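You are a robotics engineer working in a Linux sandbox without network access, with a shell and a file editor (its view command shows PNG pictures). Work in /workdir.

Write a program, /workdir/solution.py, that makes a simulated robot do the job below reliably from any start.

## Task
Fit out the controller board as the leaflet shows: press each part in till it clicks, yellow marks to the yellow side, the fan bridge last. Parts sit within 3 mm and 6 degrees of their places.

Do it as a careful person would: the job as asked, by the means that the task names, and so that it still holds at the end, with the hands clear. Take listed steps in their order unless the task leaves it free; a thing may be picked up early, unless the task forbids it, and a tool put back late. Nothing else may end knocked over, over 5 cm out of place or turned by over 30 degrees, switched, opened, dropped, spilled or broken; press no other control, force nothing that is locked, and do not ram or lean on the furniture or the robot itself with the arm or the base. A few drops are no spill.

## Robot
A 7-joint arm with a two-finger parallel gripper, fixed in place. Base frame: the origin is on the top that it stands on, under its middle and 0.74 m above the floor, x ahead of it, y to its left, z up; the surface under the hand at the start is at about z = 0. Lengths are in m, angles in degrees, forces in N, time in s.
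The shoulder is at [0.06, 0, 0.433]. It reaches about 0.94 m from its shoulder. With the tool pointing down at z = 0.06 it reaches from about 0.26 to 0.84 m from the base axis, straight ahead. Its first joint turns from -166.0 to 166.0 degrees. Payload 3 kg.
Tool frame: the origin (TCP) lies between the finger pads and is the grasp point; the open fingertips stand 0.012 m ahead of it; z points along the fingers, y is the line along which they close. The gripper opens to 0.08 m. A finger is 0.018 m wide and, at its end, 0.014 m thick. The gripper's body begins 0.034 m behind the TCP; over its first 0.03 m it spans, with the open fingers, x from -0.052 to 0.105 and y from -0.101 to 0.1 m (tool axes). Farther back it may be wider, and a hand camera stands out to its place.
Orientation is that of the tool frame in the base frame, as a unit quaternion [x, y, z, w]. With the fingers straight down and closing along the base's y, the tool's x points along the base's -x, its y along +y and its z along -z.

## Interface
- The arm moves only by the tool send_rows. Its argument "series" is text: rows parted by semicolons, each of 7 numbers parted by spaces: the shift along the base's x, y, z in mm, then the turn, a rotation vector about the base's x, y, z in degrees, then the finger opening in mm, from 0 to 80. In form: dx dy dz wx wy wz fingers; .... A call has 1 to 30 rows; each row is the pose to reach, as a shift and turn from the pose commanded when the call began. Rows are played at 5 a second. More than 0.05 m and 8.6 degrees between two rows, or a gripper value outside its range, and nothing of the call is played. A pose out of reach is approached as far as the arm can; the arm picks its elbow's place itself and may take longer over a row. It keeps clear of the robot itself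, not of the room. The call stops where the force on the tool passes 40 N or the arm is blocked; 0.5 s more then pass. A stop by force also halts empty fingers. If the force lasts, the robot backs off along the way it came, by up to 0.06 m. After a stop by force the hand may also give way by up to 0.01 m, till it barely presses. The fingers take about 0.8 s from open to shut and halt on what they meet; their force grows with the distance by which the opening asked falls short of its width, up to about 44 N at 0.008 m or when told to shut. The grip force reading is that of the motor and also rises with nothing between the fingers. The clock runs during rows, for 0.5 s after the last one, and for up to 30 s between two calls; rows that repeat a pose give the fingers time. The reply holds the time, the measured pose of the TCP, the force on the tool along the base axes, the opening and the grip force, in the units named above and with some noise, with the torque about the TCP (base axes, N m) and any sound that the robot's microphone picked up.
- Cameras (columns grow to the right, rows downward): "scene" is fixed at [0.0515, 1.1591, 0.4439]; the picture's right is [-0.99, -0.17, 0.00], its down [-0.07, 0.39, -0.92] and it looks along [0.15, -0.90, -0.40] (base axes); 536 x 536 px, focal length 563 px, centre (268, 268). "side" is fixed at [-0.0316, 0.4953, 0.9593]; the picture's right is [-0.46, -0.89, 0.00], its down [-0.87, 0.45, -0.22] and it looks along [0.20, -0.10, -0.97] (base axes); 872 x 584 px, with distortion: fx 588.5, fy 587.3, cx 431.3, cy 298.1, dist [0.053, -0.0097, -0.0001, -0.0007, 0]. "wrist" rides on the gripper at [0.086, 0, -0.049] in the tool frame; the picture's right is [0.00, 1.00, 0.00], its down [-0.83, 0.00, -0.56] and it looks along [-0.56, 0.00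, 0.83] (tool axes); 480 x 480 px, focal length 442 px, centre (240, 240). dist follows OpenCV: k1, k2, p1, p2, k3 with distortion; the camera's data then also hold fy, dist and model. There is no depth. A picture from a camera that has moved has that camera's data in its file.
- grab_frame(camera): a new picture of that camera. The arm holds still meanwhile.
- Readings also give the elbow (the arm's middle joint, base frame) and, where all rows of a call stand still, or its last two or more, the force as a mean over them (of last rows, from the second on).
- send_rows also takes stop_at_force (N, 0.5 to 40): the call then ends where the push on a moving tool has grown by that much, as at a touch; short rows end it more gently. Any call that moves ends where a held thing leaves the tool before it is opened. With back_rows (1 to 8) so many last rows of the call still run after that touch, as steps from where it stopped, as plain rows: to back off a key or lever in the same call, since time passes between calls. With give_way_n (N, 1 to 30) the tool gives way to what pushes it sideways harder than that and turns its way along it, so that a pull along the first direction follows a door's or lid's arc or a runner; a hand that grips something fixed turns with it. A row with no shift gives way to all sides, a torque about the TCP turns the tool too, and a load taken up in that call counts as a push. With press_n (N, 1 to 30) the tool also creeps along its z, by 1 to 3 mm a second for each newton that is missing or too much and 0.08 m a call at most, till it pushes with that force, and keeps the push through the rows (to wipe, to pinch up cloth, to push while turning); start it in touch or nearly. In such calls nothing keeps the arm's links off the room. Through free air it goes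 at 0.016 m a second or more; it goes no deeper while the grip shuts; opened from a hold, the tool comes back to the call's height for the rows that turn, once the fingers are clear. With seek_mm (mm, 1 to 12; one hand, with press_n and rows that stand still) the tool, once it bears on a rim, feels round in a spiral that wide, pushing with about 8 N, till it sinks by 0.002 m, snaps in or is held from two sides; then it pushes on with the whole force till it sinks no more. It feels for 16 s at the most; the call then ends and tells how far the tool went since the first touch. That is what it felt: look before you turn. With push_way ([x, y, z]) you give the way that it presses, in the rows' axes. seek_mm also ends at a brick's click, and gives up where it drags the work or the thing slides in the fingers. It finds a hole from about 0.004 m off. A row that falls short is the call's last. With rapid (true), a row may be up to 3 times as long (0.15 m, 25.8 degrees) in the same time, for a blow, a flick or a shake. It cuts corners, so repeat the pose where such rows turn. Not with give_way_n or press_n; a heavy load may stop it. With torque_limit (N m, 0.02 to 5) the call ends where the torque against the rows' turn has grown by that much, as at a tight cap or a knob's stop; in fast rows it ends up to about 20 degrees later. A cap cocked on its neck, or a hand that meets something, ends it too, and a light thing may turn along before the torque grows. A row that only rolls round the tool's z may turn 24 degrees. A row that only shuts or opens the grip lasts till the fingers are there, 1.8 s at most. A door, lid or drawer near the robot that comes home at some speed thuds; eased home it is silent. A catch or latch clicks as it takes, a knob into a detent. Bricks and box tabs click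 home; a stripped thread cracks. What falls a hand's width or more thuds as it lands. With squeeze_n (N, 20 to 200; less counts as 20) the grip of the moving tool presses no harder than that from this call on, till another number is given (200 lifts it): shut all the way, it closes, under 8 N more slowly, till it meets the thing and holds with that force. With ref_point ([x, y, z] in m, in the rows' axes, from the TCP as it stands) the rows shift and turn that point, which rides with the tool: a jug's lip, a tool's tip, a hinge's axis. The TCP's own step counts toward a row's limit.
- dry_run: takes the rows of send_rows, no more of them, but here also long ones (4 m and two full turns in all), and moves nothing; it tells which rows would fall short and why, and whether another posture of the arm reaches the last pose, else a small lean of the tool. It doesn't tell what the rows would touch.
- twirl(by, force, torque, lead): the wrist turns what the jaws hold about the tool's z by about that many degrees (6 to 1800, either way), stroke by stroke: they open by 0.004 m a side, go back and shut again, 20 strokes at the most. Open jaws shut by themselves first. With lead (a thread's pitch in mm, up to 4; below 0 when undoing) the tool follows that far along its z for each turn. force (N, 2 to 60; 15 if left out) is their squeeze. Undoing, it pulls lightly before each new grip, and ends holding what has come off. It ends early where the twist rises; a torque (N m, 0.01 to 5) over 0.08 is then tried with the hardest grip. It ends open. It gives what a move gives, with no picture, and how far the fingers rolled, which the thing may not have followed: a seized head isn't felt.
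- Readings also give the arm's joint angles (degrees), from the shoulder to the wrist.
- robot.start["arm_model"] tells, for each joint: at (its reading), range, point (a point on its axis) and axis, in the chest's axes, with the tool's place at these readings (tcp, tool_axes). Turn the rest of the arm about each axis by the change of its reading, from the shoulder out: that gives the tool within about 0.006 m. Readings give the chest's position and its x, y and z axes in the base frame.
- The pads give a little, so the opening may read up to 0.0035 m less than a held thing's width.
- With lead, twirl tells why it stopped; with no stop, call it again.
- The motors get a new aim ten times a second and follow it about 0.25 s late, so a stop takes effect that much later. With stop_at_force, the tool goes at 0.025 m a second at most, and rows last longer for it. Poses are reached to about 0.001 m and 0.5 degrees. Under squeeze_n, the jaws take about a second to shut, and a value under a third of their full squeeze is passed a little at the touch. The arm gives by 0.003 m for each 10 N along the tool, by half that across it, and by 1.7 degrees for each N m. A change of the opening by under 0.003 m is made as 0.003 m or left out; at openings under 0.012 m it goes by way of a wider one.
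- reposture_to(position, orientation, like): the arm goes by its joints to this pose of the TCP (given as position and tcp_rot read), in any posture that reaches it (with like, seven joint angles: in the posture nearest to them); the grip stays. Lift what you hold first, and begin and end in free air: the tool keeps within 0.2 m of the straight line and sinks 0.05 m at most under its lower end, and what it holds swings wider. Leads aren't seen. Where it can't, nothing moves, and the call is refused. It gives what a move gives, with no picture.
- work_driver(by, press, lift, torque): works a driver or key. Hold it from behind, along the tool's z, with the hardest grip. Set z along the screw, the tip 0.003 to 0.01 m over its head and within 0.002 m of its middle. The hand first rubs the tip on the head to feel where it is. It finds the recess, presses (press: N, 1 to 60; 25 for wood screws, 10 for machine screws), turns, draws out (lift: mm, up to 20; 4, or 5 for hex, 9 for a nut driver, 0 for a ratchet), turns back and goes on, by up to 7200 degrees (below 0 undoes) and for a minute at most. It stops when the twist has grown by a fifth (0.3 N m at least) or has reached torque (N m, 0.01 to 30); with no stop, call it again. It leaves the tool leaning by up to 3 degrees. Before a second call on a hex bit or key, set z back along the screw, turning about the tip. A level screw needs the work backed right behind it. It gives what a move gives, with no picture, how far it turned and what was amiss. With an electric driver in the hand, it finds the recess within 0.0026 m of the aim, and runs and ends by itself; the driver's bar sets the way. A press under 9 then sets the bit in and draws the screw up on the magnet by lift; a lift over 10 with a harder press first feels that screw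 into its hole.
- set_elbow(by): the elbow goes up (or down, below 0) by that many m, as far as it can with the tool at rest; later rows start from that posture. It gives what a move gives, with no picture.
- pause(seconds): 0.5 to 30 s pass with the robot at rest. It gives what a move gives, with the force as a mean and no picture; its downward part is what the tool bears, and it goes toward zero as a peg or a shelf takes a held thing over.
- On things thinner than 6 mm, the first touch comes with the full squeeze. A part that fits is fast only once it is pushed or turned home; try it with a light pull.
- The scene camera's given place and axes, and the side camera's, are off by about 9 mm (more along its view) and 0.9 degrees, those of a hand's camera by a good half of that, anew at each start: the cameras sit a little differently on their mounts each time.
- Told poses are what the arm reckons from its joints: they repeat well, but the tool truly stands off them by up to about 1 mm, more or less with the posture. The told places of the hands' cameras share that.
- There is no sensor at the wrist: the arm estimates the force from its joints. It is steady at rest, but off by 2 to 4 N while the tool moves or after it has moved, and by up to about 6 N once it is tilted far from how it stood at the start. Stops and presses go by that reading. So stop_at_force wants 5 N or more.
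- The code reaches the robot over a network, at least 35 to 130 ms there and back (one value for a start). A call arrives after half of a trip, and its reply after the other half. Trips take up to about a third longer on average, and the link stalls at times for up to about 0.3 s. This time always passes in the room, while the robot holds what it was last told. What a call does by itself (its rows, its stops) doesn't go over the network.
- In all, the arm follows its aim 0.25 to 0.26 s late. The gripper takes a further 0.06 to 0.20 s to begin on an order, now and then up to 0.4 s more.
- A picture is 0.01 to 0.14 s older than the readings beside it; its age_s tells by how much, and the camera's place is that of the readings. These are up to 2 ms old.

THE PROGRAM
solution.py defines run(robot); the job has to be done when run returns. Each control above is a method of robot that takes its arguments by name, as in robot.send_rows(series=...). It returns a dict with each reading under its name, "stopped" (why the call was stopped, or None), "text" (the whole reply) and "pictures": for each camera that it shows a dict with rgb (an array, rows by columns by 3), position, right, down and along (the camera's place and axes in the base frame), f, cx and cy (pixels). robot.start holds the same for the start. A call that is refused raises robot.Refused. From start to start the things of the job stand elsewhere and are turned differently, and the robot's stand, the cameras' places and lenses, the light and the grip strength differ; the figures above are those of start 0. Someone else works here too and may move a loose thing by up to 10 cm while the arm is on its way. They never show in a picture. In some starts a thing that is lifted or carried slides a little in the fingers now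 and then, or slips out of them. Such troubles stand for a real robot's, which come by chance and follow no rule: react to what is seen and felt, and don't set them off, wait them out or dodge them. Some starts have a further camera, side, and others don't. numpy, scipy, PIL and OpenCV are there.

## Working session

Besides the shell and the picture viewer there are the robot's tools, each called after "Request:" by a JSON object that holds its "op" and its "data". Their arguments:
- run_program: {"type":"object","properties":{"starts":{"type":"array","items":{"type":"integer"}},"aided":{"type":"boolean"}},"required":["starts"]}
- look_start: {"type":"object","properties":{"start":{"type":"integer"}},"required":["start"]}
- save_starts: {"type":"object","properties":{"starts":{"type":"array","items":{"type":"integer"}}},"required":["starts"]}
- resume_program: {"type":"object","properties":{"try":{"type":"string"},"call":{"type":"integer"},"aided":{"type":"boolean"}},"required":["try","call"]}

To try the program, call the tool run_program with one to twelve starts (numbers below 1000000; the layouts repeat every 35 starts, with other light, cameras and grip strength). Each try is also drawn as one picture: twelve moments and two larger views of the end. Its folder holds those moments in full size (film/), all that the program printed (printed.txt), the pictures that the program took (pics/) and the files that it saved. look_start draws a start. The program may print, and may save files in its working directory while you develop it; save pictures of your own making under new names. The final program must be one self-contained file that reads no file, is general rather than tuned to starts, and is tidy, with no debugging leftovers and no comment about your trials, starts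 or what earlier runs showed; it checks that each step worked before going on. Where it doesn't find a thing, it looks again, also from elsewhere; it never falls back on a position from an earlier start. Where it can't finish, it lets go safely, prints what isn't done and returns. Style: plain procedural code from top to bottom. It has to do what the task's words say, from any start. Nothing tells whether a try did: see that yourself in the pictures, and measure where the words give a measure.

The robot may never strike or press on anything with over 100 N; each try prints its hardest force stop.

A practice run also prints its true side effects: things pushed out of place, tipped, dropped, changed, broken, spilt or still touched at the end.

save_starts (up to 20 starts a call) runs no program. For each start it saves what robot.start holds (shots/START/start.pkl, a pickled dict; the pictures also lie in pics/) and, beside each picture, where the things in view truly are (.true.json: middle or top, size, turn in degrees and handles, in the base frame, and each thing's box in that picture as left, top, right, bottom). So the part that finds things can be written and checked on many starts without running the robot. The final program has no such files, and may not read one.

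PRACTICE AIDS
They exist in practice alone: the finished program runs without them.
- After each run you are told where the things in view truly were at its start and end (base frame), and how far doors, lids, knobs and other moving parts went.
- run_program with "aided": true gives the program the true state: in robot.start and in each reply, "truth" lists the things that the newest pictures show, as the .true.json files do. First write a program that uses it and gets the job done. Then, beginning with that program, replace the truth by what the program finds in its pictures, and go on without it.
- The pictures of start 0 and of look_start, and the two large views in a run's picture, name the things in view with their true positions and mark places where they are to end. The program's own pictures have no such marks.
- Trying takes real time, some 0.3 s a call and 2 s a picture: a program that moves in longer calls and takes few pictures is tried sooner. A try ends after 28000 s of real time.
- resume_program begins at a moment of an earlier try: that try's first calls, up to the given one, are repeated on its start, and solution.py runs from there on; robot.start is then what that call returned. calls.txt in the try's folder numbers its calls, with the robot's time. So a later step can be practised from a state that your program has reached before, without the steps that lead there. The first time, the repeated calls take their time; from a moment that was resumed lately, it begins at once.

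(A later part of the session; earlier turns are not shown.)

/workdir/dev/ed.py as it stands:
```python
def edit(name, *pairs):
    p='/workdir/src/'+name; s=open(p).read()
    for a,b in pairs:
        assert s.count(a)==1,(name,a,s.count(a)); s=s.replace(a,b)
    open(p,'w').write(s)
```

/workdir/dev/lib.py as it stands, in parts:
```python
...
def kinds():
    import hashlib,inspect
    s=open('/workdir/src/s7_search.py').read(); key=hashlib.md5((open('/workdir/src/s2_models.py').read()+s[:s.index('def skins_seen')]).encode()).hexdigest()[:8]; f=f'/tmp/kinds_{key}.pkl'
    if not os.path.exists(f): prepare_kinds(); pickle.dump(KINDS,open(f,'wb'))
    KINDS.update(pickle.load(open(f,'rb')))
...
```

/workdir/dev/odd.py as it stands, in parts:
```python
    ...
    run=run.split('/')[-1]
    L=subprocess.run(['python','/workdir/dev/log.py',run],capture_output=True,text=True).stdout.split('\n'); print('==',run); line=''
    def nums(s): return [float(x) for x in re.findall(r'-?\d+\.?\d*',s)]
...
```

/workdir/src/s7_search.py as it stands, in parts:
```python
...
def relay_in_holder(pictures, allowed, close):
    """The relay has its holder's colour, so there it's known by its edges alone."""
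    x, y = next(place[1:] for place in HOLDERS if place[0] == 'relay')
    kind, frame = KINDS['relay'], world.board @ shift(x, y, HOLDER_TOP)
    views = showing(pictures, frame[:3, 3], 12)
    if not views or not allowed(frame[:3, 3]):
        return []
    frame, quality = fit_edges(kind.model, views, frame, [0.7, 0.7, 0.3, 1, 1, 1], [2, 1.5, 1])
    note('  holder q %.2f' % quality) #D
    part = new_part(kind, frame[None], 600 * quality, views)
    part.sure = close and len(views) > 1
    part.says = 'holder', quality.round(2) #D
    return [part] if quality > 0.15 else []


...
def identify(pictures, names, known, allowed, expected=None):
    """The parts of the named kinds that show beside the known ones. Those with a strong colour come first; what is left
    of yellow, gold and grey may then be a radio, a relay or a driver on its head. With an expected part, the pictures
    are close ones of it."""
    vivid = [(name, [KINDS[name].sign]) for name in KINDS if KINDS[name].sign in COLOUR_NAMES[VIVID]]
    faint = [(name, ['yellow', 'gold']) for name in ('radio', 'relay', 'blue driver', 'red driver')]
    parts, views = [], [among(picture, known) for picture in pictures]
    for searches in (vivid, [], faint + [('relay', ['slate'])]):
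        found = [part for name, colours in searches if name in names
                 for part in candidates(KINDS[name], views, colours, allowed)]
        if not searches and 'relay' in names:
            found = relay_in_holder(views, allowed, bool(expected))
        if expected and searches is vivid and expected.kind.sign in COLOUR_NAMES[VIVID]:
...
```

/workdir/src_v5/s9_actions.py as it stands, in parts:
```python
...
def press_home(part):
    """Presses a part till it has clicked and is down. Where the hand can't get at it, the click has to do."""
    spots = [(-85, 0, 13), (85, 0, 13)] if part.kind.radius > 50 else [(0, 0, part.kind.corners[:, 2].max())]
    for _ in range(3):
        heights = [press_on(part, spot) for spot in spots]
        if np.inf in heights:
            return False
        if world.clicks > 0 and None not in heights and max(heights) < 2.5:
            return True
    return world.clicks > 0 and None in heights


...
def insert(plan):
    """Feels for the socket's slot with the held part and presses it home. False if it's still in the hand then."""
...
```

```bash
cd /workdir; for r in runs/0[234]*; do n=${r##*start}; l=$((n%35)); q=$(grep -m1 "holder q" $r/log.txt 2>/dev/null | awk '{print $3}'); [ -n "$q" ] && echo "$l $q"; done | sort -n | awk '{a[$1]=a[$1]" "$2} END{for(k in a) print k":"a[k]}' | sort -n
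```

```text
0: 0.12 0.15
1: 0.14 0.17
2: 0.00 0.27
3: 0.16 0.16 0.17 0.18 0.18
4: 0.15 0.18
5: 0.14 0.17
6: 0.26 0.30 0.32
7: 0.00 0.14 0.26 0.29 0.33 0.35
8: 0.13 0.15
9: 0.17 0.19
10: 0.05 0.08
11: 0.16 0.17
12: 0.13 0.13
13: 0.13 0.18
14: 0.09 0.11
15: 0.18
16: 0.04 0.15 0.16
17: 0.07
18: 0.12
19: 0.12 0.16
20: 0.04 0.13
21: 0.13
22: 0.14 0.14 0.18
23: 0.17
24: 0.16
25: 0.13
26: 0.12 0.15 0.16
27: 0.14
28: 0.10
29: 0.05 0.06 0.09
30: 0.12
31: 0.06 0.08 0.10 0.11 0.12 0.13 0.13 0.17
32: 0.12 0.15 0.16
33: 0.12
34: 0.17
```

```bash
cd /workdir; cat > /tmp/e2.py <<'EOF'
import sys; sys.path.insert(0,'/workdir/dev')
from ed import edit
edit('s7_search.py',
('''    return [part] if quality > 0.15 else []
''','''    return [part] if quality > (0.15 if close else 0.21) else []
'''),
('''    """The parts of the named kinds that show beside the known ones. Those with a strong colour come first; what is left
    of yellow, gold and grey may then be a radio, a relay or a driver on its head. With an expected part, the pictures
    are close ones of it."""
''','''    """The parts of the named kinds that show beside the known ones. Those with a strong colour come first, then a relay
    in its holder; what is left of yellow, gold and grey may be a radio, a relay or a driver on its head. With an
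    expected part, the pictures are close ones of it."""
'''))
EOF
python /tmp/e2.py; dev/build.sh; python dev/log.py 040_start61 150 170 | cut -c1-180; echo; python dev/log.py 040_start64 215 262 | cut -c1-180;  echo; python dev/log.py 040_start47 165 200 | cut -c1-180
```

```text
1981 solution.py
in hand [-0.1 -0.1 -0.1] [0.1 0.2 -0.1] q 0.10 [p73 t71]
board [-0.5 0.8 0.2] [0.1 -0.2 0.1] q 0.30
> in row 10: sank went [-0.0003, 0.0002, -0.007] | snap [-2 3 -2]
sought to [-0.2 0 0.3] of 6.0 clicks 1 width 18.9
> in row 8: the force on the tool changed by as much as was asked [-1 -1 -2]
touch at 0.3
> in row 9: the force on the tool changed by as much as was asked [1 0 0]
pressed to 0.1 clicks 1
! no plan for relay (-244.5 128.7 15.0) tilt 66 in the way fan bridge [p73 t73]
seen fan bridge (-175.1 130.5 7.7) tilt 0 merit 2891.0 0.31 [p75 t73]
plan relay stand w16 o32 c9.9 pick -12 place +51 at (-270.0 46.0 19.2) tilt 0 t=830 [p75 t75]
check moved [3.5 -3.4 0.5] 0.0 [-110 -18 -8 -34 -30] [0.02 0.05 0.06 0.03 0.05] [p76 t75]
! look around [p78 t76]
rough relay (-369.7 2.3 10.4) tilt 67 147
rough relay (-439.2 102.9 12.9) tilt 36 40
rough relay (-167.1 141.2 10.8) tilt 97 36
seen relay (211.4 74.8 19.5) tilt 90 merit 674.0 0.35 [p83 t76]
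plan relay stand w23 o33 c10.3 pick -30 place +56 at (198.4 46.3 19.5) tilt 4 t=863 [p83 t78]
check moved [-0.2 -0.3 0.2] 1.0 [767 767 609 516 530] [0.34 0.34 0.19 0.15 0.11] [p84 t78]
grip 22.1 of 23.0 room 6.5 off [-0 -0 0]

> in row 11: the force on the tool changed by as much as was asked [-1 -3 4]
pressed to 2.0 clicks 1
seen plug (147.0 -18.7 18.9) tilt 90 merit 476.0 0.34 [p99 t93]
plan plug lay w21 o31 c10.3 pick +0 place +0 at (208.2 78.9 18.5) tilt 90 t=1160 [p99 t95]
check moved [-0.4 -1.3 -0.8] 0.0 [732 736 582 580 492] [0.44 0.44 0.29 0.26 0.21] [p100 t95]
> in row 1: the force on the tool passed its limit at 40 N (the readings are from af [-2 -0 13]
grip 22.7 of 20.6 room 10.0 off [-0.3 -0.3 1.3]
> in row 1: the force on the tool changed by as much as was asked [0 -1 2]
! wedged -13.4 [-0.2, -1.8, -0.3] [p100 t96]
> in row 10: the force on the tool changed by as much as was asked [-1 -4 1]
seen plug (208.5 79.3 18.9) tilt 90 merit 500.0 0.36 [p102 t96]
plan plug stand w21 o31 c6.5 pick -39 place +51 at (222.0 58.0 18.8) tilt 0 t=1217 [p102 t98]
check moved [-0.4 0.2 -1.2] 0.0 [477 474 470 228 154] [0.42 0.42 0.41 0.2 0.17] [p103 t98]
grip 20.0 of 20.6 room 2.8 off [0.4 -0.1 0.2]
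refused it found no way there; nothing moved [-99 36 3 142 65 39 -175] [-99 34 0 140 47 55 6] [ 88 -343 47] [ 96 -321 79]
in hand [-0.1 0.1 -0.2] [0 0.4 -0] q 0.39 [p104 t99]
> in row 10: the force on the tool changed by as much as was asked [-2 -2 1]
seen plug (222.2 58.8 19.2) tilt 0 merit 247.0 0.36 [p106 t100]
plan plug seat w21 o31 c3.7 pick -0 place +0 at (-24.0 -46.0 34.6) tilt 0 t=1264 [p106 t102]
check moved [0.5 -0.3 -0.2] 0.0 [434 434 108 253 249] [0.31 0.31 0.18 0.18 0.18] [p107 t102]
grip 20.3 of 20.6 room 8.9 off [-0.3 0.4 -0.3]
in hand [-0 -0 0.1] [0.1 -0.7 -0.1] q 0.27 [p108 t103]
board [-1.2 -0.4 -0.1] [-0.2 0.3 0.1] q 0.31
> in row 10: sank went [-0.0004, 0.0005, -0.0061] | snap [0 -1 4]
sought to [-0.4 -0.1 -0] of 6.8 clicks 1 width 20.3
> in row 8: the force on the tool changed by as much as was asked [-0 -2 2]
touch at 1.5
> in row 11: the force on the tool changed by as much as was asked [-1 -3 6]
pressed to 1.4 clicks 1
seen fan bridge (-185.8 165.4 24.0) tilt 180 merit 1485.0 0.41 [p110 t105]
! no plan for fan bridge (-185.8 165.4 24.0) tilt 180 in the way relay [p110 t107]
plan fan bridge lay w40 o50 c14.0 pick -12 place +62 at (206.3 51.5 37.7) tilt 106 t=1320 [p112 t107]
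check moved [-1.2 1.5 -0.6] 0.0 [2265 2331 2348 2138 2093] [0.29 0.3 0.31 0.19 0.28] [p113 t107]
grip 38.9 of 40.0 room 1.4 off [0.4 -0.3 0]
> in row 9: the force on the tool changed by as much as was asked [-0 -3 4]
seen fan bridge (205.7 52.0 38.1) tilt 106 merit 1906.0 0.37 [p115 t108]
plan fan bridge seat w40 o50 c15.6 pick +64 place -42 at (0.0 32.0 46.0) tilt 0 t=1358 [p115 t110]
check moved [1.6 0 0.5] 0.0 [1556 2264 2177 2116 1961] [0.29 0.36 0.36 0.34 0.33] [p116 t110]
grip 39.2 of 40.0 room 22.8 off [-0.6 -0.9 0.2]
in hand [0.5 0 0.6] [-0.2 0.2 0.2] q 0.28 [p117 t111]
board [1.4 -0.4 0] [0 -0.3 0.2] q 0.22
> in row 10: sank went [-0.0001, 0.0, -0.0061] | snap [-1 -1 4]
sought to [-0 0.7 0.4] of 8.0 clicks 1 width 39.2
> in row 9: the force on the tool changed by as much as was asked [-0 -3 2]
touch at 2.3
> in row 10: the force on the tool changed by as much as was asked [-0 -2 4]
pressed to 2.2 clicks 1

> in row 10: the force on the tool changed by as much as was asked [-2 -2 5]
pressed to -0.0 clicks 1
seen relay (208.4 -33.9 20.3) tilt 90 merit 539.0 0.28 [p79 t81]
plan relay stand w23 o33 c11.0 pick +45 place -41 at (210.3 94.4 19.5) tilt 4 t=958 [p79 t83]
check moved [0.4 0.1 0] 0.0 [531 531 304 272 124] [0.41 0.41 0.23 0.21 0.2] [p80 t83]
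grip 22.1 of 23.0 room 5.8 off [0.6 0.1 0.5]
in hand [0.3 -0.5 0.4] [0.2 0.2 0] q 0.27 [p81 t84]
> in row 11: the force on the tool changed by as much as was asked [1 -2 4]
seen relay (210.1 94.7 19.6) tilt 0 merit 251.0 0.28 [p83 t85]
plan relay seat w23 o33 c3.2 pick +0 place +0 at (18.0 -10.0 34.6) tilt 0 t=1008 [p83 t87]
check moved [-1.4 -0 -0.2] 1.0 [212 394 262 185 212] [0.06 0.18 0.09 0.09 0.06] [p84 t87]
grip 22.6 of 23.0 room 9.6 off [0.2 0 -0.3]
> thing left the tool [-1 -0 0]
! dropped [p84 t88]
seen relay (200.0 80.9 20.2) tilt 90 merit 435.0 0.27 [p86 t88]
plan relay stand w23 o33 c17.2 pick -30 place +56 at (210.1 94.5 19.5) tilt 4 t=1037 [p86 t90]
check moved [0.3 0.2 -0.4] 0.0 [769 776 533 743 480] [0.34 0.34 0.18 0.32 0.11] [p87 t90]
grip 21.8 of 23.0 room 11.9 off [2 2.4 0.9]
in hand [-0.2 -0.1 -0.2] [-0.1 0.3 0.1] q 0.17 [p88 t91]
> in row 6: the force on the tool changed by as much as was asked [0 -3 2]
seen relay (210.4 94.4 19.6) tilt 0 merit 392.0 0.23 [p90 t92]
plan relay seat w23 o33 c3.2 pick -0 place +0 at (18.0 -10.0 34.6) tilt 0 t=1074 [p90 t94]
check moved [1.3 0.2 -0.5] 1.0 [845 861 852 546 590] [0.33 0.34 0.32 0.09 0.17] [p91 t94]
grip 22.6 of 23.0 room 9.6 off [0.1 1 -0.5]
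> thing left the tool [-0 -1 0]
! dropped [p91 t95]
seen relay (221.4 73.2 20.3) tilt 90 merit 527.0 0.24 [p93 t95]
plan relay lay w23 o33 c5.0 pick +18 place +18 at (204.8 88.8 19.8) tilt 90 t=1101 [p93 t97]
check moved [-0.1 -1 -0.3] 0.0 [755 764 677 505 487] [0.23 0.23 0.15 0.08 0.11] [p94 t97]
grip 22.2 of 23.0 room 3.0 off [-0.1 -0 0.2]
> in row 10: the force on the tool changed by as much as was asked [-2 -0 1]
seen relay (204.4 89.1 20.2) tilt 90 merit 381.0 0.28 [p96 t98]
plan relay stand w23 o33 c5.3 pick +57 place -33 at (198.0 94.0 19.2) tilt 0 t=1136 [p96 t100]
check moved [-1.7 0.3 0.1] 1.0 [149 480 324 211 122] [0.11 0.38 0.25 0.22 0.1] [p97 t100]
grip 22.6 of 23.0 room 3.0 off [0.1 0.6 -0]
```

```bash
cd /workdir; grep -h "pressed to" runs/03[0-8]_*/log.txt runs/040_*/log.txt | awk '{printf "%.1f c%s\n", int($3*2+100.5)/2-50, $5}' | sort -n | uniq -c; grep -H "pressed to [2-9]" runs/03[0-8]_*/log.txt runs/040_*/log.txt; for r in runs/040_*; do echo $r $(grep "pressed to" $r/log.txt | awk '{printf "%s ", $3}'); done
```

```text
      1 -4.0 c0
      2 -3.5 c0
      1 -3.0 c0
      4 -2.5 c0
      1 -2.0 c0
      2 -1.5 c1
      1 -1.0 c0
     17 -1.0 c1
     84 -0.5 c1
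    213 0.0 c1
    198 0.5 c1
    106 1.0 c1
      3 1.5 c0
     33 1.5 c1
      3 2.0 c0
      2 2.0 c1
      1 2.5 c0
      1 3.0 c0
      4 4.0 c0
      2 4.5 c0
      1 5.0 c0
      2 6.5 c0
      1 7.0 c0
      1 12.0 c0
      1 16.5 c0
runs/033_start32/log.txt:  pressed to 2.9 clicks 0 
runs/033_start6/log.txt:  pressed to 4.5 clicks 0 
runs/033_start6/log.txt:  pressed to 2.4 clicks 0 
runs/034_start56/log.txt:  pressed to 5.2 clicks 0 
runs/034_start57/log.txt:  pressed to 6.6 clicks 0 
runs/034_start57/log.txt:  pressed to 6.8 clicks 0 
runs/034_start57/log.txt:  pressed to 6.5 clicks 0 
runs/035_start66/log.txt:  pressed to 3.9 clicks 0 
runs/035_start66/log.txt:  pressed to 4.2 clicks 0 
runs/035_start66/log.txt:  pressed to 4.1 clicks 0 
runs/035_start66/log.txt:  pressed to 4.1 clicks 0 
runs/035_start66/log.txt:  pressed to 4.6 clicks 0 
runs/035_start78/log.txt:  pressed to 2.0 clicks 0 
runs/035_start78/log.txt:  pressed to 2.0 clicks 0 
runs/035_start78/log.txt:  pressed to 2.2 clicks 0 
runs/040_start64/log.txt:  pressed to 2.0 clicks 1 
runs/040_start64/log.txt:  pressed to 2.2 clicks 1 
runs/040_start112 -0.0 -0.1 -0.0 -0.1 0.2 0.5 0.3 0.3 0.8 0.3 -0.2 1.2 0.4
runs/040_start38 0.3 0.5 0.7 0.3 0.9 0.5 0.8 0.9 0.6 0.4 0.8 1.5 1.0
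runs/040_start41 -0.1 0.2 -0.3 -0.4 0.1 -0.2 0.7 0.5 0.3 0.5 -0.0 0.2 1.4
runs/040_start42 0.4 0.6 0.3 0.5 0.9 0.8 1.1 0.8 1.1 0.8 0.6 1.5 1.0
runs/040_start45 -0.0 -0.1 -0.1 -0.4 0.2 0.0 -0.0 0.1 1.0 -0.0 0.6 1.4 0.5
runs/040_start47 0.2 -0.1 -0.3 -0.5 0.9 0.6 -0.0 0.3 0.0 0.9 0.3 -0.1 1.5
runs/040_start51 -0.3 -0.4 -0.3 -0.3 -0.3 -0.4 0.2 -0.0 0.3 0.1 -0.5 0.8 -0.1
runs/040_start61 -0.6 -0.4 -0.6 -0.3 0.2 -0.5 0.1 0.2 -0.5 -0.1 -0.5 0.5 -0.1
runs/040_start64 1.0 1.0 1.2 0.8 1.4 1.6 1.3 1.4 1.1 2.0 1.4 2.2 1.5
runs/040_start67 0.1 0.1 -0.1 -0.1 0.4 0.4 0.1 0.5 0.5 0.5 0.0 1.0 0.9
runs/040_start73 0.4 0.2 0.3 0.7 1.0 0.9 0.9 1.1 1.3 1.4 0.5 1.2 1.7
runs/040_start77 -0.0 0.0 -0.2 -0.3 0.5 0.3 0.2 0.3 0.2 0.4 0.1 0.5 0.8
```

```bash
cd /workdir; cat > /tmp/e3.py <<'EOF'
import sys; sys.path.insert(0,'/workdir/dev')
from ed import edit
edit('s9_actions.py', ('max(heights) < 2.5:', 'max(heights) < 3.2:'))
EOF
python /tmp/e3.py; dev/build.sh final; grep -nE "#D|note\(|keep\(|says|TRACKED|trace_|open\(|pickle|truth|dump\(|where\(p|describe" solution.py; awk 'length>120' solution.py | wc -l; grep -n "#" solution.py | cut -c1-170; python -m pyflakes solution.py 2>&1 | head; python - <<'EOF'
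import ast,re
s=open('/workdir/solution.py').read(); t=ast.parse(s)
names=[n.name for n in t.body if isinstance(n,(ast.FunctionDef,ast.ClassDef))]+[x.id for n in t.body if isinstance(n,ast.Assign) for tg in n.targets for x in ast.walk(tg) if isinstance(x,ast.Name)]
print('unused',[n for n in names if len(re.findall(r'\b'+n+r'\b',s))<2], 'dups',[n for n in set(names) if names.count(n)>1])
import builtins
defined=set(names)|set(dir(builtins))|{'np','cv2','Rotation'}
for f in [n for n in t.body if isinstance(n,ast.FunctionDef)]:
    loc={a.arg for n in ast.walk(f) if isinstance(n,ast.arguments) for a in n.args+n.kwonlyargs+[x for x in (n.vararg,n.kwarg) if x]}|{n.id for n in ast.walk(f) if isinstance(n,ast.Name) and isinstance(n.ctx,ast.Store)}|{n.name for n in ast.walk(f) if isinstance(n,(ast.FunctionDef,ast.ExceptHandler))}
    used={n.id for n in ast.walk(f) if isinstance(n,ast.Name) and isinstance(n.ctx,ast.Load)}
    if used-loc-defined: print(f.name,'undefined',used-loc-defined)
    if loc-used-{'_',f.name,None}: print(f.name,'unused locals',loc-used-{'_',f.name,None})
EOF
```

```text
1896 solution.py
892:        evidence[GREYS] = np.where(plain, evidence[GREYS], np.minimum(evidence[GREYS], 0))
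896:        picture.evidence = (np.concatenate([evidence, [(70 * slope - 20) * np.where(plain, 1, 0.3)]])
0
21:# ------------------------------------------------------------------------------------------------------------- geometry
152:# ----------------------------------------------------------------------------------------- the board and parts as boxes
154:# Colours relative to the kit's beige: the pale and the full end of each in (log red/green, log blue/green), the
155:# scatter about that line, and the mean and scatter of log brightness. The parts' colours come first, up to 'paper'.
260:# The leaflet's steps in their order: the part and the middle of its seat.
266:# Sockets: colour, size, size of a slot, the slots' offsets. The kit's holders are 5 mm larger and have the same slots.
335:# ---------------------------------------------------------------------------------------------------- arm and obstacles
542:    world.arm.range[0] = np.clip(world.arm.range[0], -120, 120)  # farther round, the elbow meets the camera's pole
548:# ---------------------------------------------------------------------------------------------- fitting models to edges
673:# ----------------------------------------------------------------------------------- taking pictures, finding the board
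829:# -------------------------------------------------------------------------------------------------- evidence of colours
936:# ---------------------------------------------------------------------------------------------------- finding the parts
1333:# ------------------------------------------------------------------------------------------------------------- planning
1600:# --------------------------------------------------------------------------------------------------- handling the parts
python3.13: No module named pyflakes
unused ['run'] dups []
```

Request:
{"op": "run_program", "data": {"starts": [300,301,302,303,304,305,306,307,308,309,310,311]}}

```text
start 300: the program ran to its end; ended at 1368 s after 832 calls; force stops 0; side effects: none; picture: runs/041_start300/film.png
truly, at the start (base frame, m): blue stepper driver middle [0.055, 0.631, 0.008], turned -58.0 degrees; blue stepper driver middle [0.162, 0.562, 0.019], turned -148.0 degrees; blue stepper driver middle [0.067, 0.525, 0.01], turned -120.0 degrees; red stepper driver middle [0.097, 0.729, 0.011], turned -161.0 degrees; red blade fuse middle [0.224, 0.569, 0.015], turned -126.0 degrees; blue blade fuse middle [0.232, 0.288, 0.015], turned -66.0 degrees; grey relay middle [0.301, 0.263, 0.02], turned -74.0 degrees; silver radio module middle [0.195, 0.21, 0.024], turned -90.0 degrees; green terminal plug middle [0.287, 0.167, 0.019], turned -13.0 degrees; green terminal plug middle [0.243, 0.175, 0.019], turned -177.0 degrees; purple memory stick middle [0.165, 0.158, 0.031], turned -90.0 degrees; orange fan bridge middle [0.284, 0.605, 0.03], turned -90.0 degrees; leaflet middle [0.481, 0.324, 0.133], turned -82.0 degrees; controller board middle [0.19, 0.42, 0.029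], turned -90.0 degrees; controller kit board middle [0.2, 0.42, 0.011], turned -90.0 degrees
truly, at the end (base frame, m): blue stepper driver middle [0.222, 0.481, 0.04], turned -90.0 degrees; blue stepper driver middle [0.222, 0.441, 0.04], turned -90.0 degrees; blue stepper driver middle [0.222, 0.401, 0.04], turned -90.0 degrees; red stepper driver middle [0.222, 0.361, 0.04], turned -90.0 degrees; red blade fuse middle [0.182, 0.491, 0.038], turned -90.0 degrees; blue blade fuse middle [0.182, 0.449, 0.038], turned -90.0 degrees; grey relay middle [0.18, 0.403, 0.043], turned 90.0 degrees; silver radio module middle [0.18, 0.353, 0.037], turned -90.0 degrees; green terminal plug middle [0.144, 0.489, 0.038], turned -90.0 degrees; green terminal plug middle [0.144, 0.445, 0.038], turned -90.0 degrees; purple memory stick middle [0.142, 0.369, 0.044], turned -90.0 degrees; orange fan bridge middle [0.222, 0.421, 0.054], turned -90.0 degrees; controller board middle [0.19, 0.421, 0.029], turned -90.0 degrees; controller kit board middle [0.2, 0.42, 0.011], turned -90.0 degrees; leaflet middle [0.481, 0.324, 0.133], turned -82.0 degrees
All parts are fitted.

start 301: the program ran to its end; ended at 1403 s after 863 calls; force stops 0; side effects: none; picture: runs/041_start301/film.png
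truly, at the start (base frame, m): blue stepper driver middle [0.667, -0.162, 0.019], turned -4.0 degrees; blue stepper driver middle [0.459, -0.063, 0.008], turned 138.0 degrees; blue stepper driver middle [0.735, -0.074, 0.01], turned -158.0 degrees; red stepper driver middle [0.71, -0.181, 0.019], turned -125.0 degrees; red blade fuse middle [0.646, -0.339, 0.003], turned 172.0 degrees; blue blade fuse middle [0.532, -0.329, 0.003], turned 134.0 degrees; grey relay middle [0.139, -0.268, 0.02], turned 72.0 degrees; silver radio module middle [0.242, -0.163, 0.02], turned 163.0 degrees; green terminal plug middle [0.257, -0.218, 0.019], turned -89.0 degrees; green terminal plug middle [0.18, -0.274, 0.019], turned -151.0 degrees; purple memory stick middle [0.158, -0.165, 0.031], turned 180.0 degrees; orange fan bridge middle [0.605, -0.284, 0.03], turned 180.0 degrees; controller board middle [0.42, -0.19, 0.029], turned 180.0 degrees; controller kit board middle [0.42, -0.2, 0.011], turned 180.0 degrees; leaflet middle [0.454, -0.492, 0.133], turned 173.0 degrees
truly, at the end (base frame, m): blue stepper driver middle [0.401, -0.222, 0.04], turned -180.0 degrees; blue stepper driver middle [0.481, -0.222, 0.04], turned -180.0 degrees; blue stepper driver middle [0.441, -0.222, 0.04], turned 180.0 degrees; red stepper driver middle [0.361, -0.222, 0.04], turned 180.0 degrees; red blade fuse middle [0.491, -0.182, 0.038], turned 180.0 degrees; blue blade fuse middle [0.449, -0.182, 0.038], turned 180.0 degrees; grey relay middle [0.403, -0.18, 0.043], turned -180.0 degrees; silver radio module middle [0.353, -0.18, 0.037], turned -180.0 degrees; green terminal plug middle [0.445, -0.144, 0.038], turned -180.0 degrees; green terminal plug middle [0.489, -0.144,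 0.038], turned 180.0 degrees; purple memory stick middle [0.369, -0.142, 0.044], turned 180.0 degrees; orange fan bridge middle [0.421, -0.222, 0.054], turned 0.0 degrees; controller board middle [0.421, -0.19, 0.029], turned 180.0 degrees; controller kit board middle [0.42, -0.2, 0.011], turned 180.0 degrees; leaflet middle [0.454, -0.492, 0.133], turned 173.0 degrees; blue cloth middle [0.865, -0.214, 0.023], its own corners [[0.888, -0.137, 0.001], [0.776, -0.144, 0.007], [0.899, -0.291, 0.001], [0.926, -0.198, 0.018]], 21% lying open
All parts are fitted.

start 302: the program ran to its end; ended at 1544 s after 932 calls; force stops 0; side effects: none; picture: runs/041_start302/film.png
truly, at the start (base frame, m): blue stepper driver middle [0.557, 0.37, 0.011], turned -135.0 degrees; blue stepper driver middle [0.433, 0.232, 0.019], turned 73.0 degrees; blue stepper driver middle [0.727, 0.409, 0.008], turned -143.0 degrees; red stepper driver middle [0.604, 0.377, 0.019], turned -43.0 degrees; red blade fuse middle [0.585, 0.11, 0.015], turned -7.0 degrees; blue blade fuse middle [0.606, 0.061, 0.003], turned -164.0 degrees; grey relay middle [0.394, 0.007, 0.02], turned -19.0 degrees; silver radio module middle [0.331, 0.02, 0.022], turned -25.0 degrees; green terminal plug middle [0.448, -0.03, 0.019], turned 102.0 degrees; green terminal plug middle [0.349, -0.041, 0.019], turned 115.0 degrees; purple memory stick middle [0.299, -0.005, 0.031], turned -135.0 degrees; orange fan bridge middle [0.699, 0.227, 0.03], turned -135.0 degrees; controller board middle [0.502, 0.163, 0.029], turned -135.0 degrees; controller kit board middle [0.509, 0.155, 0.011], turned -135.0 degrees; leaflet middle [0.687, -0.05, 0.133], turned -133.0 degrees
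truly, at the end (base frame, m): blue stepper driver middle [0.512, 0.126, 0.04], turned -135.0 degrees; blue stepper driver middle [0.54, 0.154, 0.04], turned -135.0 degrees; blue stepper driver middle [0.568, 0.183, 0.04], turned -135.0 degrees; red stepper driver middle [0.483, 0.098, 0.04], turned -135.0 degrees; red blade fuse middle [0.547, 0.218, 0.038], turned -135.0 degrees; blue blade fuse middle [0.518, 0.189, 0.038], turned -135.0 degrees; grey relay middle [0.483, 0.157, 0.043], turned 45.0 degrees; silver radio module middle [0.448, 0.122, 0.037], turned -135.0 degrees; green terminal plug middle [0.519, 0.244, 0.039], turned -135.0 degrees; green terminal plug middle [0.488, 0.213, 0.039], turned -135.0 degrees; purple memory stick middle [0.433, 0.16, 0.044], turned -135.0 degrees; orange fan bridge middle [0.526, 0.14, 0.054], turned -135.0 degrees; controller board middle [0.503, 0.163, 0.029], turned -135.0 degrees; controller kit board middle [0.51, 0.156, 0.011], turned -135.0 degrees; leaflet middle [0.687, -0.05, 0.133], turned -133.0 degrees; blue cloth middle [0.833, 0.46, 0.023], its own corners [[0.796, 0.531, 0.001], [0.721, 0.446, 0.007], [0.912, 0.43, 0.001], [0.866, 0.515, 0.018]], 21% lying open
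All parts are fitted.

start 303: the program ran to its end; ended at 1336 s after 821 calls; force stops 0; side effects: none; picture: runs/041_start303/film.png
truly, at the start (base frame, m): blue stepper driver middle [0.761, 0.379, 0.019], turned 127.0 degrees; blue stepper driver middle [0.731, 0.339, 0.019], turned 178.0 degrees; blue stepper driver middle [0.683, 0.382, 0.019], turned -155.0 degrees; red stepper driver middle [0.641, 0.421, 0.019], turned 134.0 degrees; red blade fuse middle [0.667, 0.269, 0.015], turned -178.0 degrees; blue blade fuse middle [0.521, 0.048, 0.015], turned 66.0 degrees; grey relay middle [0.352, -0.015, 0.02], turned 154.0 degrees; silver radio module middle [0.418, 0.03, 0.022], turned -159.0 degrees; green terminal plug middle [0.389, 0.127, 0.026], turned -135.0 degrees; green terminal plug middle [0.494, -0.005, 0.019], turned -123.0 degrees; purple memory stick middle [0.334, 0.03, 0.031], turned -135.0 degrees; orange fan bridge middle [0.735, 0.262, 0.03], turned -135.0 degrees; leaflet middle [0.753, -0.013, 0.133], turned -134.0 degrees
truly, at the end (base frame, m): blue stepper driver middle [0.547, 0.162, 0.04], turned -135.0 degrees; blue stepper driver middle [0.575, 0.19, 0.04], turned -135.0 degrees; blue stepper driver middle [0.604, 0.218, 0.04], turned -135.0 degrees; red stepper driver middle [0.519, 0.133, 0.04], turned -135.0 degrees; red blade fuse middle [0.583, 0.254, 0.038], turned 45.0 degrees; blue blade fuse middle [0.553, 0.224, 0.038], turned 45.0 degrees; grey relay middle [0.519, 0.193, 0.043], turned 45.0 degrees; silver radio module middle [0.483, 0.158, 0.037], turned -135.0 degrees; green terminal plug middle [0.523, 0.248, 0.038], turned -135.0 degrees; green terminal plug middle [0.554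, 0.279, 0.038], turned -135.0 degrees; purple memory stick middle [0.468, 0.196, 0.044], turned -135.0 degrees; orange fan bridge middle [0.561, 0.176, 0.054], turned 45.0 degrees; controller board middle [0.538, 0.198, 0.029], turned -135.0 degrees; controller kit board middle [0.545, 0.191, 0.011], turned -135.0 degrees; leaflet middle [0.753, -0.013, 0.133], turned -134.0 degrees; blue cloth middle [0.869, 0.495, 0.023], its own corners [[0.831, 0.566, 0.001], [0.757, 0.482, 0.007], [0.947, 0.465, 0.001], [0.901, 0.55, 0.018]], 21% lying open
All parts are fitted.

start 304: the program ran to its end; ended at 1497 s after 883 calls; force stops 0; side effects: none; picture: runs/041_start304/film.png
truly, at the start (base frame, m): blue stepper driver middle [0.658, 0.375, 0.011], turned 138.0 degrees; blue stepper driver middle [0.385, 0.211, 0.011], turned 39.0 degrees; blue stepper driver middle [0.501, 0.303, 0.019], turned -43.0 degrees; red stepper driver middle [0.478, 0.277, 0.019], turned -46.0 degrees; red blade fuse middle [0.632, 0.092, 0.003], turned -84.0 degrees; blue blade fuse middle [0.507, 0.028, 0.015], turned -32.0 degrees; grey relay middle [0.307, -0.13, 0.02], turned 86.0 degrees; silver radio module middle [0.351, -0.052, 0.02], turned 54.0 degrees; green terminal plug middle [0.249, -0.125, 0.007], turned -84.0 degrees; green terminal plug middle [0.408, -0.035, 0.019], turned 109.0 degrees; purple memory stick middle [0.264, -0.04, 0.031], turned -135.0 degrees; orange fan bridge middle [0.664, 0.192, 0.03], turned -135.0 degrees; controller board middle [0.467, 0.127, 0.029], turned -135.0 degrees; controller kit board middle [0.474, 0.12, 0.011], turned -135.0 degrees
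truly, at the end (base frame, m): blue stepper driver middle [0.476, 0.091, 0.04], turned -135.0 degrees; blue stepper driver middle [0.504, 0.119, 0.04], turned -135.0 degrees; blue stepper driver middle [0.533, 0.147, 0.04], turned -135.0 degrees; red stepper driver middle [0.448, 0.063, 0.04], turned -135.0 degrees; red blade fuse middle [0.511, 0.183, 0.038], turned -135.0 degrees; blue blade fuse middle [0.482, 0.153, 0.038], turned -135.0 degrees; grey relay middle [0.448, 0.122, 0.043], turned -135.0 degrees; silver radio module middle [0.412, 0.087, 0.037], turned -135.0 degrees; green terminal plug middle [0.452, 0.177, 0.038], turned -135.0 degrees; green terminal plug middle [0.483, 0.208, 0.038], turned -135.0 degrees; purple memory stick middle [0.397, 0.125, 0.044], turned -135.0 degrees; orange fan bridge middle [0.49, 0.105, 0.054], turned -135.0 degrees; controller board middle [0.467, 0.128, 0.029], turned -135.0 degrees; controller kit board middle [0.474, 0.12, 0.011], turned -135.0 degrees; leaflet middle [0.642, -0.109, 0.133], turned -141.0 degrees
All parts are fitted.

start 305: the program ran to its end; ended at 1286 s after 761 calls; force stops 1, the hardest at 40 N; side effects: none; picture: runs/041_start305/film.png
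truly, at the start (base frame, m): blue stepper driver middle [0.757, -0.232, 0.011], turned 95.0 degrees; blue stepper driver middle [0.285, -0.217, 0.019], turned 0.0 degrees; blue stepper driver middle [0.706, -0.142, 0.019], turned -63.0 degrees; red stepper driver middle [0.63, -0.153, 0.019], turned 32.0 degrees; red blade fuse middle [0.538, -0.388, 0.003], turned 131.0 degrees; blue blade fuse middle [0.544, -0.276, 0.015], turned -85.0 degrees; grey relay middle [0.1, -0.289, 0.008], turned 22.0 degrees; silver radio module middle [0.264, -0.299, 0.02], turned -176.0 degrees; green terminal plug middle [0.208, -0.276, 0.019], turned 74.0 degrees; green terminal plug middle [0.166, -0.186, 0.019], turned -15.0 degrees; purple memory stick middle [0.158, -0.215, 0.031], turned -180.0 degrees; orange fan bridge middle [0.605, -0.334, 0.03], turned -180.0 degrees; leaflet middle [0.357, -0.531, 0.133], turned -177.0 degrees; controller board middle [0.42, -0.24, 0.029], turned -180.0 degrees; controller kit board middle [0.42, -0.25, 0.011], turned -180.0 degrees
truly, at the end (base frame, m): blue stepper driver middle [0.401, -0.273, 0.04], turned -180.0 degrees; blue stepper driver middle [0.481, -0.273, 0.04], turned -180.0 degrees; blue stepper driver middle [0.44, -0.273, 0.04], turned 180.0 degrees; red stepper driver middle [0.36, -0.273, 0.04], turned -180.0 degrees; red blade fuse middle [0.491, -0.233, 0.038], turned -180.0 degrees; blue blade fuse middle [0.449, -0.233, 0.038], turned 180.0 degrees; grey relay middle [0.403, -0.231, 0.043], turned 0.0 degrees; silver radio module middle [0.353, -0.231, 0.037], turned 180.0 degrees; green terminal plug middle [0.445, -0.195, 0.038], turned 180.0 degrees; green terminal plug middle [0.489, -0.195, 0.038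], turned -180.0 degrees; purple memory stick middle [0.369, -0.193, 0.044], turned 180.0 degrees; orange fan bridge middle [0.42, -0.273, 0.054], turned 0.0 degrees; controller board middle [0.42, -0.241, 0.029], turned 180.0 degrees; controller kit board middle [0.42, -0.25, 0.011], turned -180.0 degrees; leaflet middle [0.357, -0.531, 0.133], turned -177.0 degrees; blue cloth middle [0.865, -0.264, 0.023], its own corners [[0.888, -0.187, 0.001], [0.776, -0.194, 0.007], [0.899, -0.341, 0.001], [0.926, -0.248, 0.018]], 21% lying open
All parts are fitted.

start 306: the program ran to its end; ended at 1857 s after 1128 calls; force stops 0; side effects: none; picture: runs/041_start306/film.png
truly, at the start (base frame, m): blue stepper driver middle [0.712, 0.347, 0.019], turned -48.0 degrees; blue stepper driver middle [0.706, 0.442, 0.008], turned 85.0 degrees; blue stepper driver middle [0.577, 0.331, 0.019], turned 85.0 degrees; red stepper driver middle [0.595, 0.454, 0.019], turned -69.0 degrees; red blade fuse middle [0.57, 0.28, 0.015], turned 57.0 degrees; blue blade fuse middle [0.615, 0.295, 0.015], turned -140.0 degrees; grey relay middle [0.367, 0.002, 0.02], turned -156.0 degrees; silver radio module middle [0.311, 0.09, 0.02], turned -78.0 degrees; green terminal plug middle [0.303, -0.012, 0.019], turned -172.0 degrees; green terminal plug middle [0.25, 0.057, 0.019], turned -66.0 degrees; purple memory stick middle [0.264, 0.03, 0.031], turned -135.0 degrees; orange fan bridge middle [0.683, 0.229, 0.016], turned -137.0 degrees; leaflet middle [0.623, -0.058, 0.133], turned -137.0 degrees; controller board middle [0.467, 0.198, 0.029], turned -135.0 degrees; controller kit board middle [0.474, 0.191, 0.011], turned -135.0 degrees
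truly, at the end (base frame, m): blue stepper driver middle [0.504, 0.19, 0.04], turned -135.0 degrees; blue stepper driver middle [0.532, 0.218, 0.04], turned -135.0 degrees; blue stepper driver middle [0.476, 0.162, 0.04], turned -135.0 degrees; red stepper driver middle [0.448, 0.134, 0.04], turned -135.0 degrees; red blade fuse middle [0.511, 0.254, 0.038], turned -135.0 degrees; blue blade fuse middle [0.482, 0.224, 0.038], turned -135.0 degrees; grey relay middle [0.448, 0.193, 0.043], turned -135.0 degrees; silver radio module middle [0.412, 0.158, 0.037], turned -135.0 degrees; green terminal plug middle [0.452, 0.248, 0.039], turned -135.0 degrees; green terminal plug middle [0.483, 0.279, 0.039], turned -136.0 degrees; purple memory stick middle [0.397, 0.196, 0.044], turned -135.0 degrees; orange fan bridge middle [0.662, 0.317, 0.036], turned 45.0 degrees; controller board middle [0.467, 0.199, 0.029], turned -135.0 degrees; controller kit board middle [0.474, 0.191, 0.011], turned -135.0 degrees; leaflet middle [0.623, -0.058, 0.133], turned -137.0 degrees; blue cloth middle [0.798, 0.495, 0.023], its own corners [[0.761, 0.566, 0.001], [0.686, 0.482, 0.007], [0.877, 0.465, 0.001], [0.831, 0.55, 0.018]], 21% lying open
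Not fitted: fan bridge

start 307: the program ran to its end; ended at 1282 s after 782 calls; force stops 0; side effects: none; picture: runs/041_start307/film.png
truly, at the start (base frame, m): blue stepper driver middle [0.134, 0.721, 0.011], turned -95.0 degrees; blue stepper driver middle [0.254, 0.767, 0.019], turned -51.0 degrees; blue stepper driver middle [0.123, 0.456, 0.01], turned -146.0 degrees; red stepper driver middle [0.104, 0.618, 0.008], turned -151.0 degrees; red blade fuse middle [0.381, 0.592, 0.003], turned -2.0 degrees; blue blade fuse middle [0.357, 0.475, 0.015], turned 68.0 degrees; grey relay middle [0.293, 0.156, 0.012], turned 172.0 degrees; silver radio module middle [0.336, 0.226, 0.02], turned 173.0 degrees; green terminal plug middle [0.31, 0.322, 0.019], turned 128.0 degrees; green terminal plug middle [0.266, 0.125, 0.007], turned 178.0 degrees; purple memory stick middle [0.215, 0.208, 0.031], turned -90.0 degrees; orange fan bridge middle [0.334, 0.655, 0.03], turned -90.0 degrees; leaflet middle [0.525, 0.512, 0.133], turned -88.0 degrees; controller board middle [0.24, 0.47, 0.029], turned -90.0 degrees; controller kit board middle [0.25, 0.47, 0.011], turned -90.0 degrees
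truly, at the end (base frame, m): blue stepper driver middle [0.272, 0.451, 0.04], turned -90.0 degrees; blue stepper driver middle [0.272, 0.491, 0.04], turned -90.0 degrees; blue stepper driver middle [0.272, 0.531, 0.04], turned -90.0 degrees; red stepper driver middle [0.272, 0.411, 0.04], turned -90.0 degrees; red blade fuse middle [0.232, 0.542, 0.038], turned -90.0 degrees; blue blade fuse middle [0.232, 0.5, 0.038], turned -90.0 degrees; grey relay middle [0.23, 0.453, 0.043], turned -90.0 degrees; silver radio module middle [0.23, 0.403, 0.037], turned -90.0 degrees; green terminal plug middle [0.194, 0.539, 0.038], turned -90.0 degrees; green terminal plug middle [0.194, 0.495, 0.038], turned -90.0 degrees; purple memory stick middle [0.192, 0.419, 0.044], turned -90.0 degrees; orange fan bridge middle [0.272, 0.471, 0.054], turned 90.0 degrees; controller board middle [0.24, 0.471, 0.029], turned -90.0 degrees; controller kit board middle [0.25, 0.471, 0.011], turned -90.0 degrees; leaflet middle [0.525, 0.512, 0.133], turned -88.0 degrees; blue cloth middle [0.263, 0.915, 0.023], its own corners [[0.187, 0.939, 0.001], [0.194, 0.826, 0.007], [0.341, 0.949, 0.001], [0.248, 0.976, 0.018]], 21% lying open
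All parts are fitted.

start 308: the program ran to its end; ended at 1613 s after 947 calls; force stops 0; side effects: none; picture: runs/041_start308/film.png
truly, at the start (base frame, m): blue stepper driver middle [0.104, 0.758, 0.019], turned -146.0 degrees; blue stepper driver middle [0.105, 0.711, 0.019], turned 156.0 degrees; blue stepper driver middle [0.079, 0.331, 0.01], turned -112.0 degrees; red stepper driver middle [0.08, 0.577, 0.011], turned 154.0 degrees; red blade fuse middle [0.236, 0.728, 0.015], turned -3.0 degrees; blue blade fuse middle [0.334, 0.618, 0.003], turned -45.0 degrees; grey relay middle [0.263, 0.239, 0.02], turned -139.0 degrees; silver radio module middle [0.236, 0.342, 0.02], turned -66.0 degrees; green terminal plug middle [0.209, 0.232, 0.019], turned -53.0 degrees; green terminal plug middle [0.159, 0.345, 0.019], turned -115.0 degrees; purple memory stick middle [0.165, 0.258, 0.031], turned -90.0 degrees; orange fan bridge middle [0.284, 0.705, 0.03], turned -90.0 degrees; leaflet middle [0.477, 0.429, 0.133], turned -87.0 degrees
truly, at the end (base frame, m): blue stepper driver middle [0.222, 0.581, 0.04], turned -90.0 degrees; blue stepper driver middle [0.221, 0.501, 0.04], turned -90.0 degrees; blue stepper driver middle [0.221, 0.541, 0.04], turned -90.0 degrees; red stepper driver middle [0.221, 0.461, 0.04], turned -90.0 degrees; red blade fuse middle [0.181, 0.592, 0.038], turned -90.0 degrees; blue blade fuse middle [0.181, 0.549, 0.038], turned -90.0 degrees; grey relay middle [0.179, 0.503, 0.043], turned 90.0 degrees; silver radio module middle [0.179, 0.453, 0.037], turned -90.0 degrees; green terminal plug middle [0.143, 0.545, 0.038], turned -90.0 degrees; green terminal plug middle [0.143, 0.589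, 0.038], turned -89.0 degrees; purple memory stick middle [0.141, 0.469, 0.044], turned -90.0 degrees; orange fan bridge middle [0.221, 0.521, 0.054], turned -90.0 degrees; controller board middle [0.189, 0.521, 0.029], turned -90.0 degrees; controller kit board middle [0.2, 0.521, 0.011], turned -90.0 degrees; leaflet middle [0.477, 0.429, 0.133], turned -87.0 degrees
All parts are fitted.

start 309: the program ran to its end; ended at 1599 s after 902 calls; force stops 0; side effects: none; picture: runs/041_start309/film.png
truly, at the start (base frame, m): blue stepper driver middle [0.408, -0.516, 0.019], turned 172.0 degrees; blue stepper driver middle [0.46, -0.643, 0.019], turned 16.0 degrees; blue stepper driver middle [0.262, -0.285, 0.019], turned -130.0 degrees; red stepper driver middle [0.407, -0.362, 0.011], turned -46.0 degrees; red blade fuse middle [0.394, -0.589, 0.015], turned 64.0 degrees; blue blade fuse middle [0.25, -0.534, 0.015], turned -69.0 degrees; grey relay middle [0.094, -0.292, 0.02], turned 115.0 degrees; silver radio module middle [0.037, -0.229, 0.008], turned -89.0 degrees; green terminal plug middle [0.103, -0.353, 0.019], turned 78.0 degrees; green terminal plug middle [0.211, -0.311, 0.019], turned -158.0 degrees; purple memory stick middle [0.137, -0.228, 0.031], turned 135.0 degrees; orange fan bridge middle [0.318, -0.679, 0.016], turned 138.0 degrees; controller board middle [0.304, -0.431, 0.029], turned 135.0 degrees; controller kit board middle [0.297, -0.438, 0.011], turned 135.0 degrees
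truly, at the end (base frame, m): blue stepper driver middle [0.296, -0.469, 0.04], turned 135.0 degrees; blue stepper driver middle [0.268, -0.441, 0.04], turned 135.0 degrees; blue stepper driver middle [0.325, -0.497, 0.04], turned 135.0 degrees; red stepper driver middle [0.24, -0.413, 0.04], turned 135.0 degrees; red blade fuse middle [0.36, -0.476, 0.038], turned 135.0 degrees; blue blade fuse middle [0.33, -0.447, 0.038], turned -45.0 degrees; grey relay middle [0.299, -0.413, 0.043], turned -45.0 degrees; silver radio module middle [0.264, -0.377, 0.037], turned 135.0 degrees; green terminal plug middle [0.385, -0.448, 0.038], turned 135.0 degrees; green terminal plug middle [0.354, -0.417, 0.038], turned 135.0 degrees; purple memory stick middle [0.302, -0.362, 0.044], turned 135.0 degrees; orange fan bridge middle [0.282, -0.455, 0.054], turned -45.0 degrees; controller board middle [0.305, -0.432, 0.029], turned 135.0 degrees; controller kit board middle [0.297, -0.439, 0.011], turned 135.0 degrees; leaflet middle [0.145, -0.676, 0.133], turned 128.0 degrees
All parts are fitted.

start 310: the program ran to its end; ended at 1488 s after 872 calls; force stops 0; side effects: none; picture: runs/041_start310/film.png
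truly, at the start (base frame, m): blue stepper driver middle [0.617, 0.528, 0.008], turned -89.0 degrees; blue stepper driver middle [0.71, 0.469, 0.007], turned -39.0 degrees; blue stepper driver middle [0.47, 0.356, 0.013], turned -161.0 degrees; red stepper driver middle [0.521, 0.421, 0.011], turned -119.0 degrees; red blade fuse middle [0.653, 0.315, 0.015], turned -95.0 degrees; blue blade fuse middle [0.64, 0.179, 0.003], turned 43.0 degrees; grey relay middle [0.412, 0.027, 0.02], turned -55.0 degrees; silver radio module middle [0.398, 0.077, 0.02], turned -44.0 degrees; green terminal plug middle [0.343, -0.02, 0.019], turned -97.0 degrees; green terminal plug middle [0.283, -0.032, 0.007], turned 13.0 degrees; purple memory stick middle [0.299, 0.066, 0.031], turned -135.0 degrees; orange fan bridge middle [0.699, 0.298, 0.03], turned -135.0 degrees; controller board middle [0.502, 0.233, 0.029], turned -135.0 degrees; controller kit board middle [0.509, 0.226, 0.011], turned -135.0 degrees; leaflet middle [0.731, 0.038, 0.133], turned -130.0 degrees
truly, at the end (base frame, m): blue stepper driver middle [0.568, 0.254, 0.04], turned -135.0 degrees; blue stepper driver middle [0.54, 0.225, 0.04], turned -135.0 degrees; blue stepper driver middle [0.512, 0.197, 0.04], turned -135.0 degrees; red stepper driver middle [0.483, 0.169, 0.04], turned -135.0 degrees; red blade fuse middle [0.547, 0.289, 0.038], turned 45.0 degrees; blue blade fuse middle [0.517, 0.26, 0.038], turned -135.0 degrees; grey relay middle [0.483, 0.228, 0.043], turned -135.0 degrees; silver radio module middle [0.448, 0.193, 0.037], turned -135.0 degrees; green terminal plug middle [0.519, 0.315, 0.038], turned -135.0 degrees; green terminal plug middle [0.488, 0.284, 0.038], turned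 -134.0 degrees; purple memory stick middle [0.432, 0.231, 0.044], turned -135.0 degrees; orange fan bridge middle [0.526, 0.211, 0.054], turned -135.0 degrees; controller board middle [0.503, 0.234, 0.029], turned -135.0 degrees; controller kit board middle [0.51, 0.226, 0.011], turned -135.0 degrees; leaflet middle [0.731, 0.038, 0.133], turned -130.0 degrees; blue cloth middle [0.833, 0.531, 0.023], its own corners [[0.796, 0.602, 0.001], [0.721, 0.517, 0.007], [0.912, 0.5, 0.001], [0.866, 0.585, 0.018]], 21% lying open
All parts are fitted.

start 311: the program ran to its end; ended at 1288 s after 734 calls; force stops 0; side effects: none; picture: runs/041_start311/film.png
truly, at the start (base frame, m): blue stepper driver middle [0.714, 0.411, 0.019], turned -33.0 degrees; blue stepper driver middle [0.432, 0.328, 0.008], turned 137.0 degrees; blue stepper driver middle [0.625, 0.516, 0.008], turned 119.0 degrees; red stepper driver middle [0.646, 0.507, 0.019], turned -49.0 degrees; red blade fuse middle [0.651, 0.375, 0.025], turned -135.0 degrees; blue blade fuse middle [0.582, 0.177, 0.015], turned -119.0 degrees; grey relay middle [0.38, 0.082, 0.03], turned -43.0 degrees; silver radio module middle [0.399, 0.028, 0.02], turned 98.0 degrees; green terminal plug middle [0.318, -0.002, 0.019], turned -10.0 degrees; green terminal plug middle [0.375, 0.149, 0.019], turned 58.0 degrees; purple memory stick middle [0.299, 0.066, 0.031], turned -135.0 degrees; orange fan bridge middle [0.699, 0.298, 0.03], turned -135.0 degrees
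truly, at the end (base frame, m): blue stepper driver middle [0.54, 0.225, 0.04], turned -135.0 degrees; blue stepper driver middle [0.568, 0.253, 0.04], turned -135.0 degrees; blue stepper driver middle [0.511, 0.197, 0.04], turned -135.0 degrees; red stepper driver middle [0.483, 0.169, 0.04], turned -135.0 degrees; red blade fuse middle [0.547, 0.289, 0.038], turned 45.0 degrees; blue blade fuse middle [0.517, 0.259, 0.038], turned -135.0 degrees; grey relay middle [0.483, 0.228, 0.043], turned -135.0 degrees; silver radio module middle [0.448, 0.193, 0.037], turned -135.0 degrees; green terminal plug middle [0.519, 0.314, 0.038], turned -135.0 degrees; green terminal plug middle [0.487, 0.283, 0.038], turned -135.0 degrees; purple memory stick middle [0.432, 0.231, 0.044], turned -135.0 degrees; orange fan bridge middle [0.525, 0.211, 0.054], turned 45.0 degrees; controller board middle [0.503, 0.233, 0.029], turned -135.0 degrees; controller kit board middle [0.509, 0.226, 0.011], turned -135.0 degrees; leaflet middle [0.664, 0.005, 0.133], turned -141.0 degrees; blue cloth middle [0.833, 0.531, 0.023], its own corners [[0.796, 0.602, 0.001], [0.721, 0.517, 0.007], [0.912, 0.5, 0.001], [0.866, 0.585, 0.018]], 21% lying open
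All parts are fitted.
```

```bash
cd /workdir; cp solution.py dev/final_v1.py; rm -rf src_v6; cp -r src src_v6; ls runs/041_start306 runs/041_start306/film; ls runs/041_start306/pics | wc -l; wc -l runs/041_start306/calls.txt; awk '{print substr($0,1,150)}' runs/041_start306/calls.txt | sed -n 740,760p
```

```text
runs/041_start306:
calls.txt
film
film.png
pics
printed.txt
solution.py

runs/041_start306/film:
00_0s.png
01_87s.png
02_140s.png
03_196s.png
04_312s.png
05_432s.png
06_660s.png
07_912s.png
08_1130s.png
09_1320s.png
10_1629s.png
11_1857s.png
328
1128 runs/041_start306/calls.txt
740 1190.9 s send_rows
741 1191.1 s grab_frame
742 1192.1 s send_rows
743 1192.9 s send_rows
744 1193.7 s send_rows
745 1200.2 s send_rows
746 1201.3 s send_rows
747 1202.9 s send_rows
748 1204.3 s send_rows
749 1205.2 s reposture_to
750 1206.3 s send_rows
751 1207.1 s send_rows
752 1207.8 s send_rows
753 1210.2 s send_rows
754 1212.8 s send_rows
755 1213.7 s send_rows
756 1215.7 s send_rows
757 1217.4 s reposture_to
758 1217.5 s grab_frame
759 1219.5 s reposture_to
760 1219.5 s grab_frame
```

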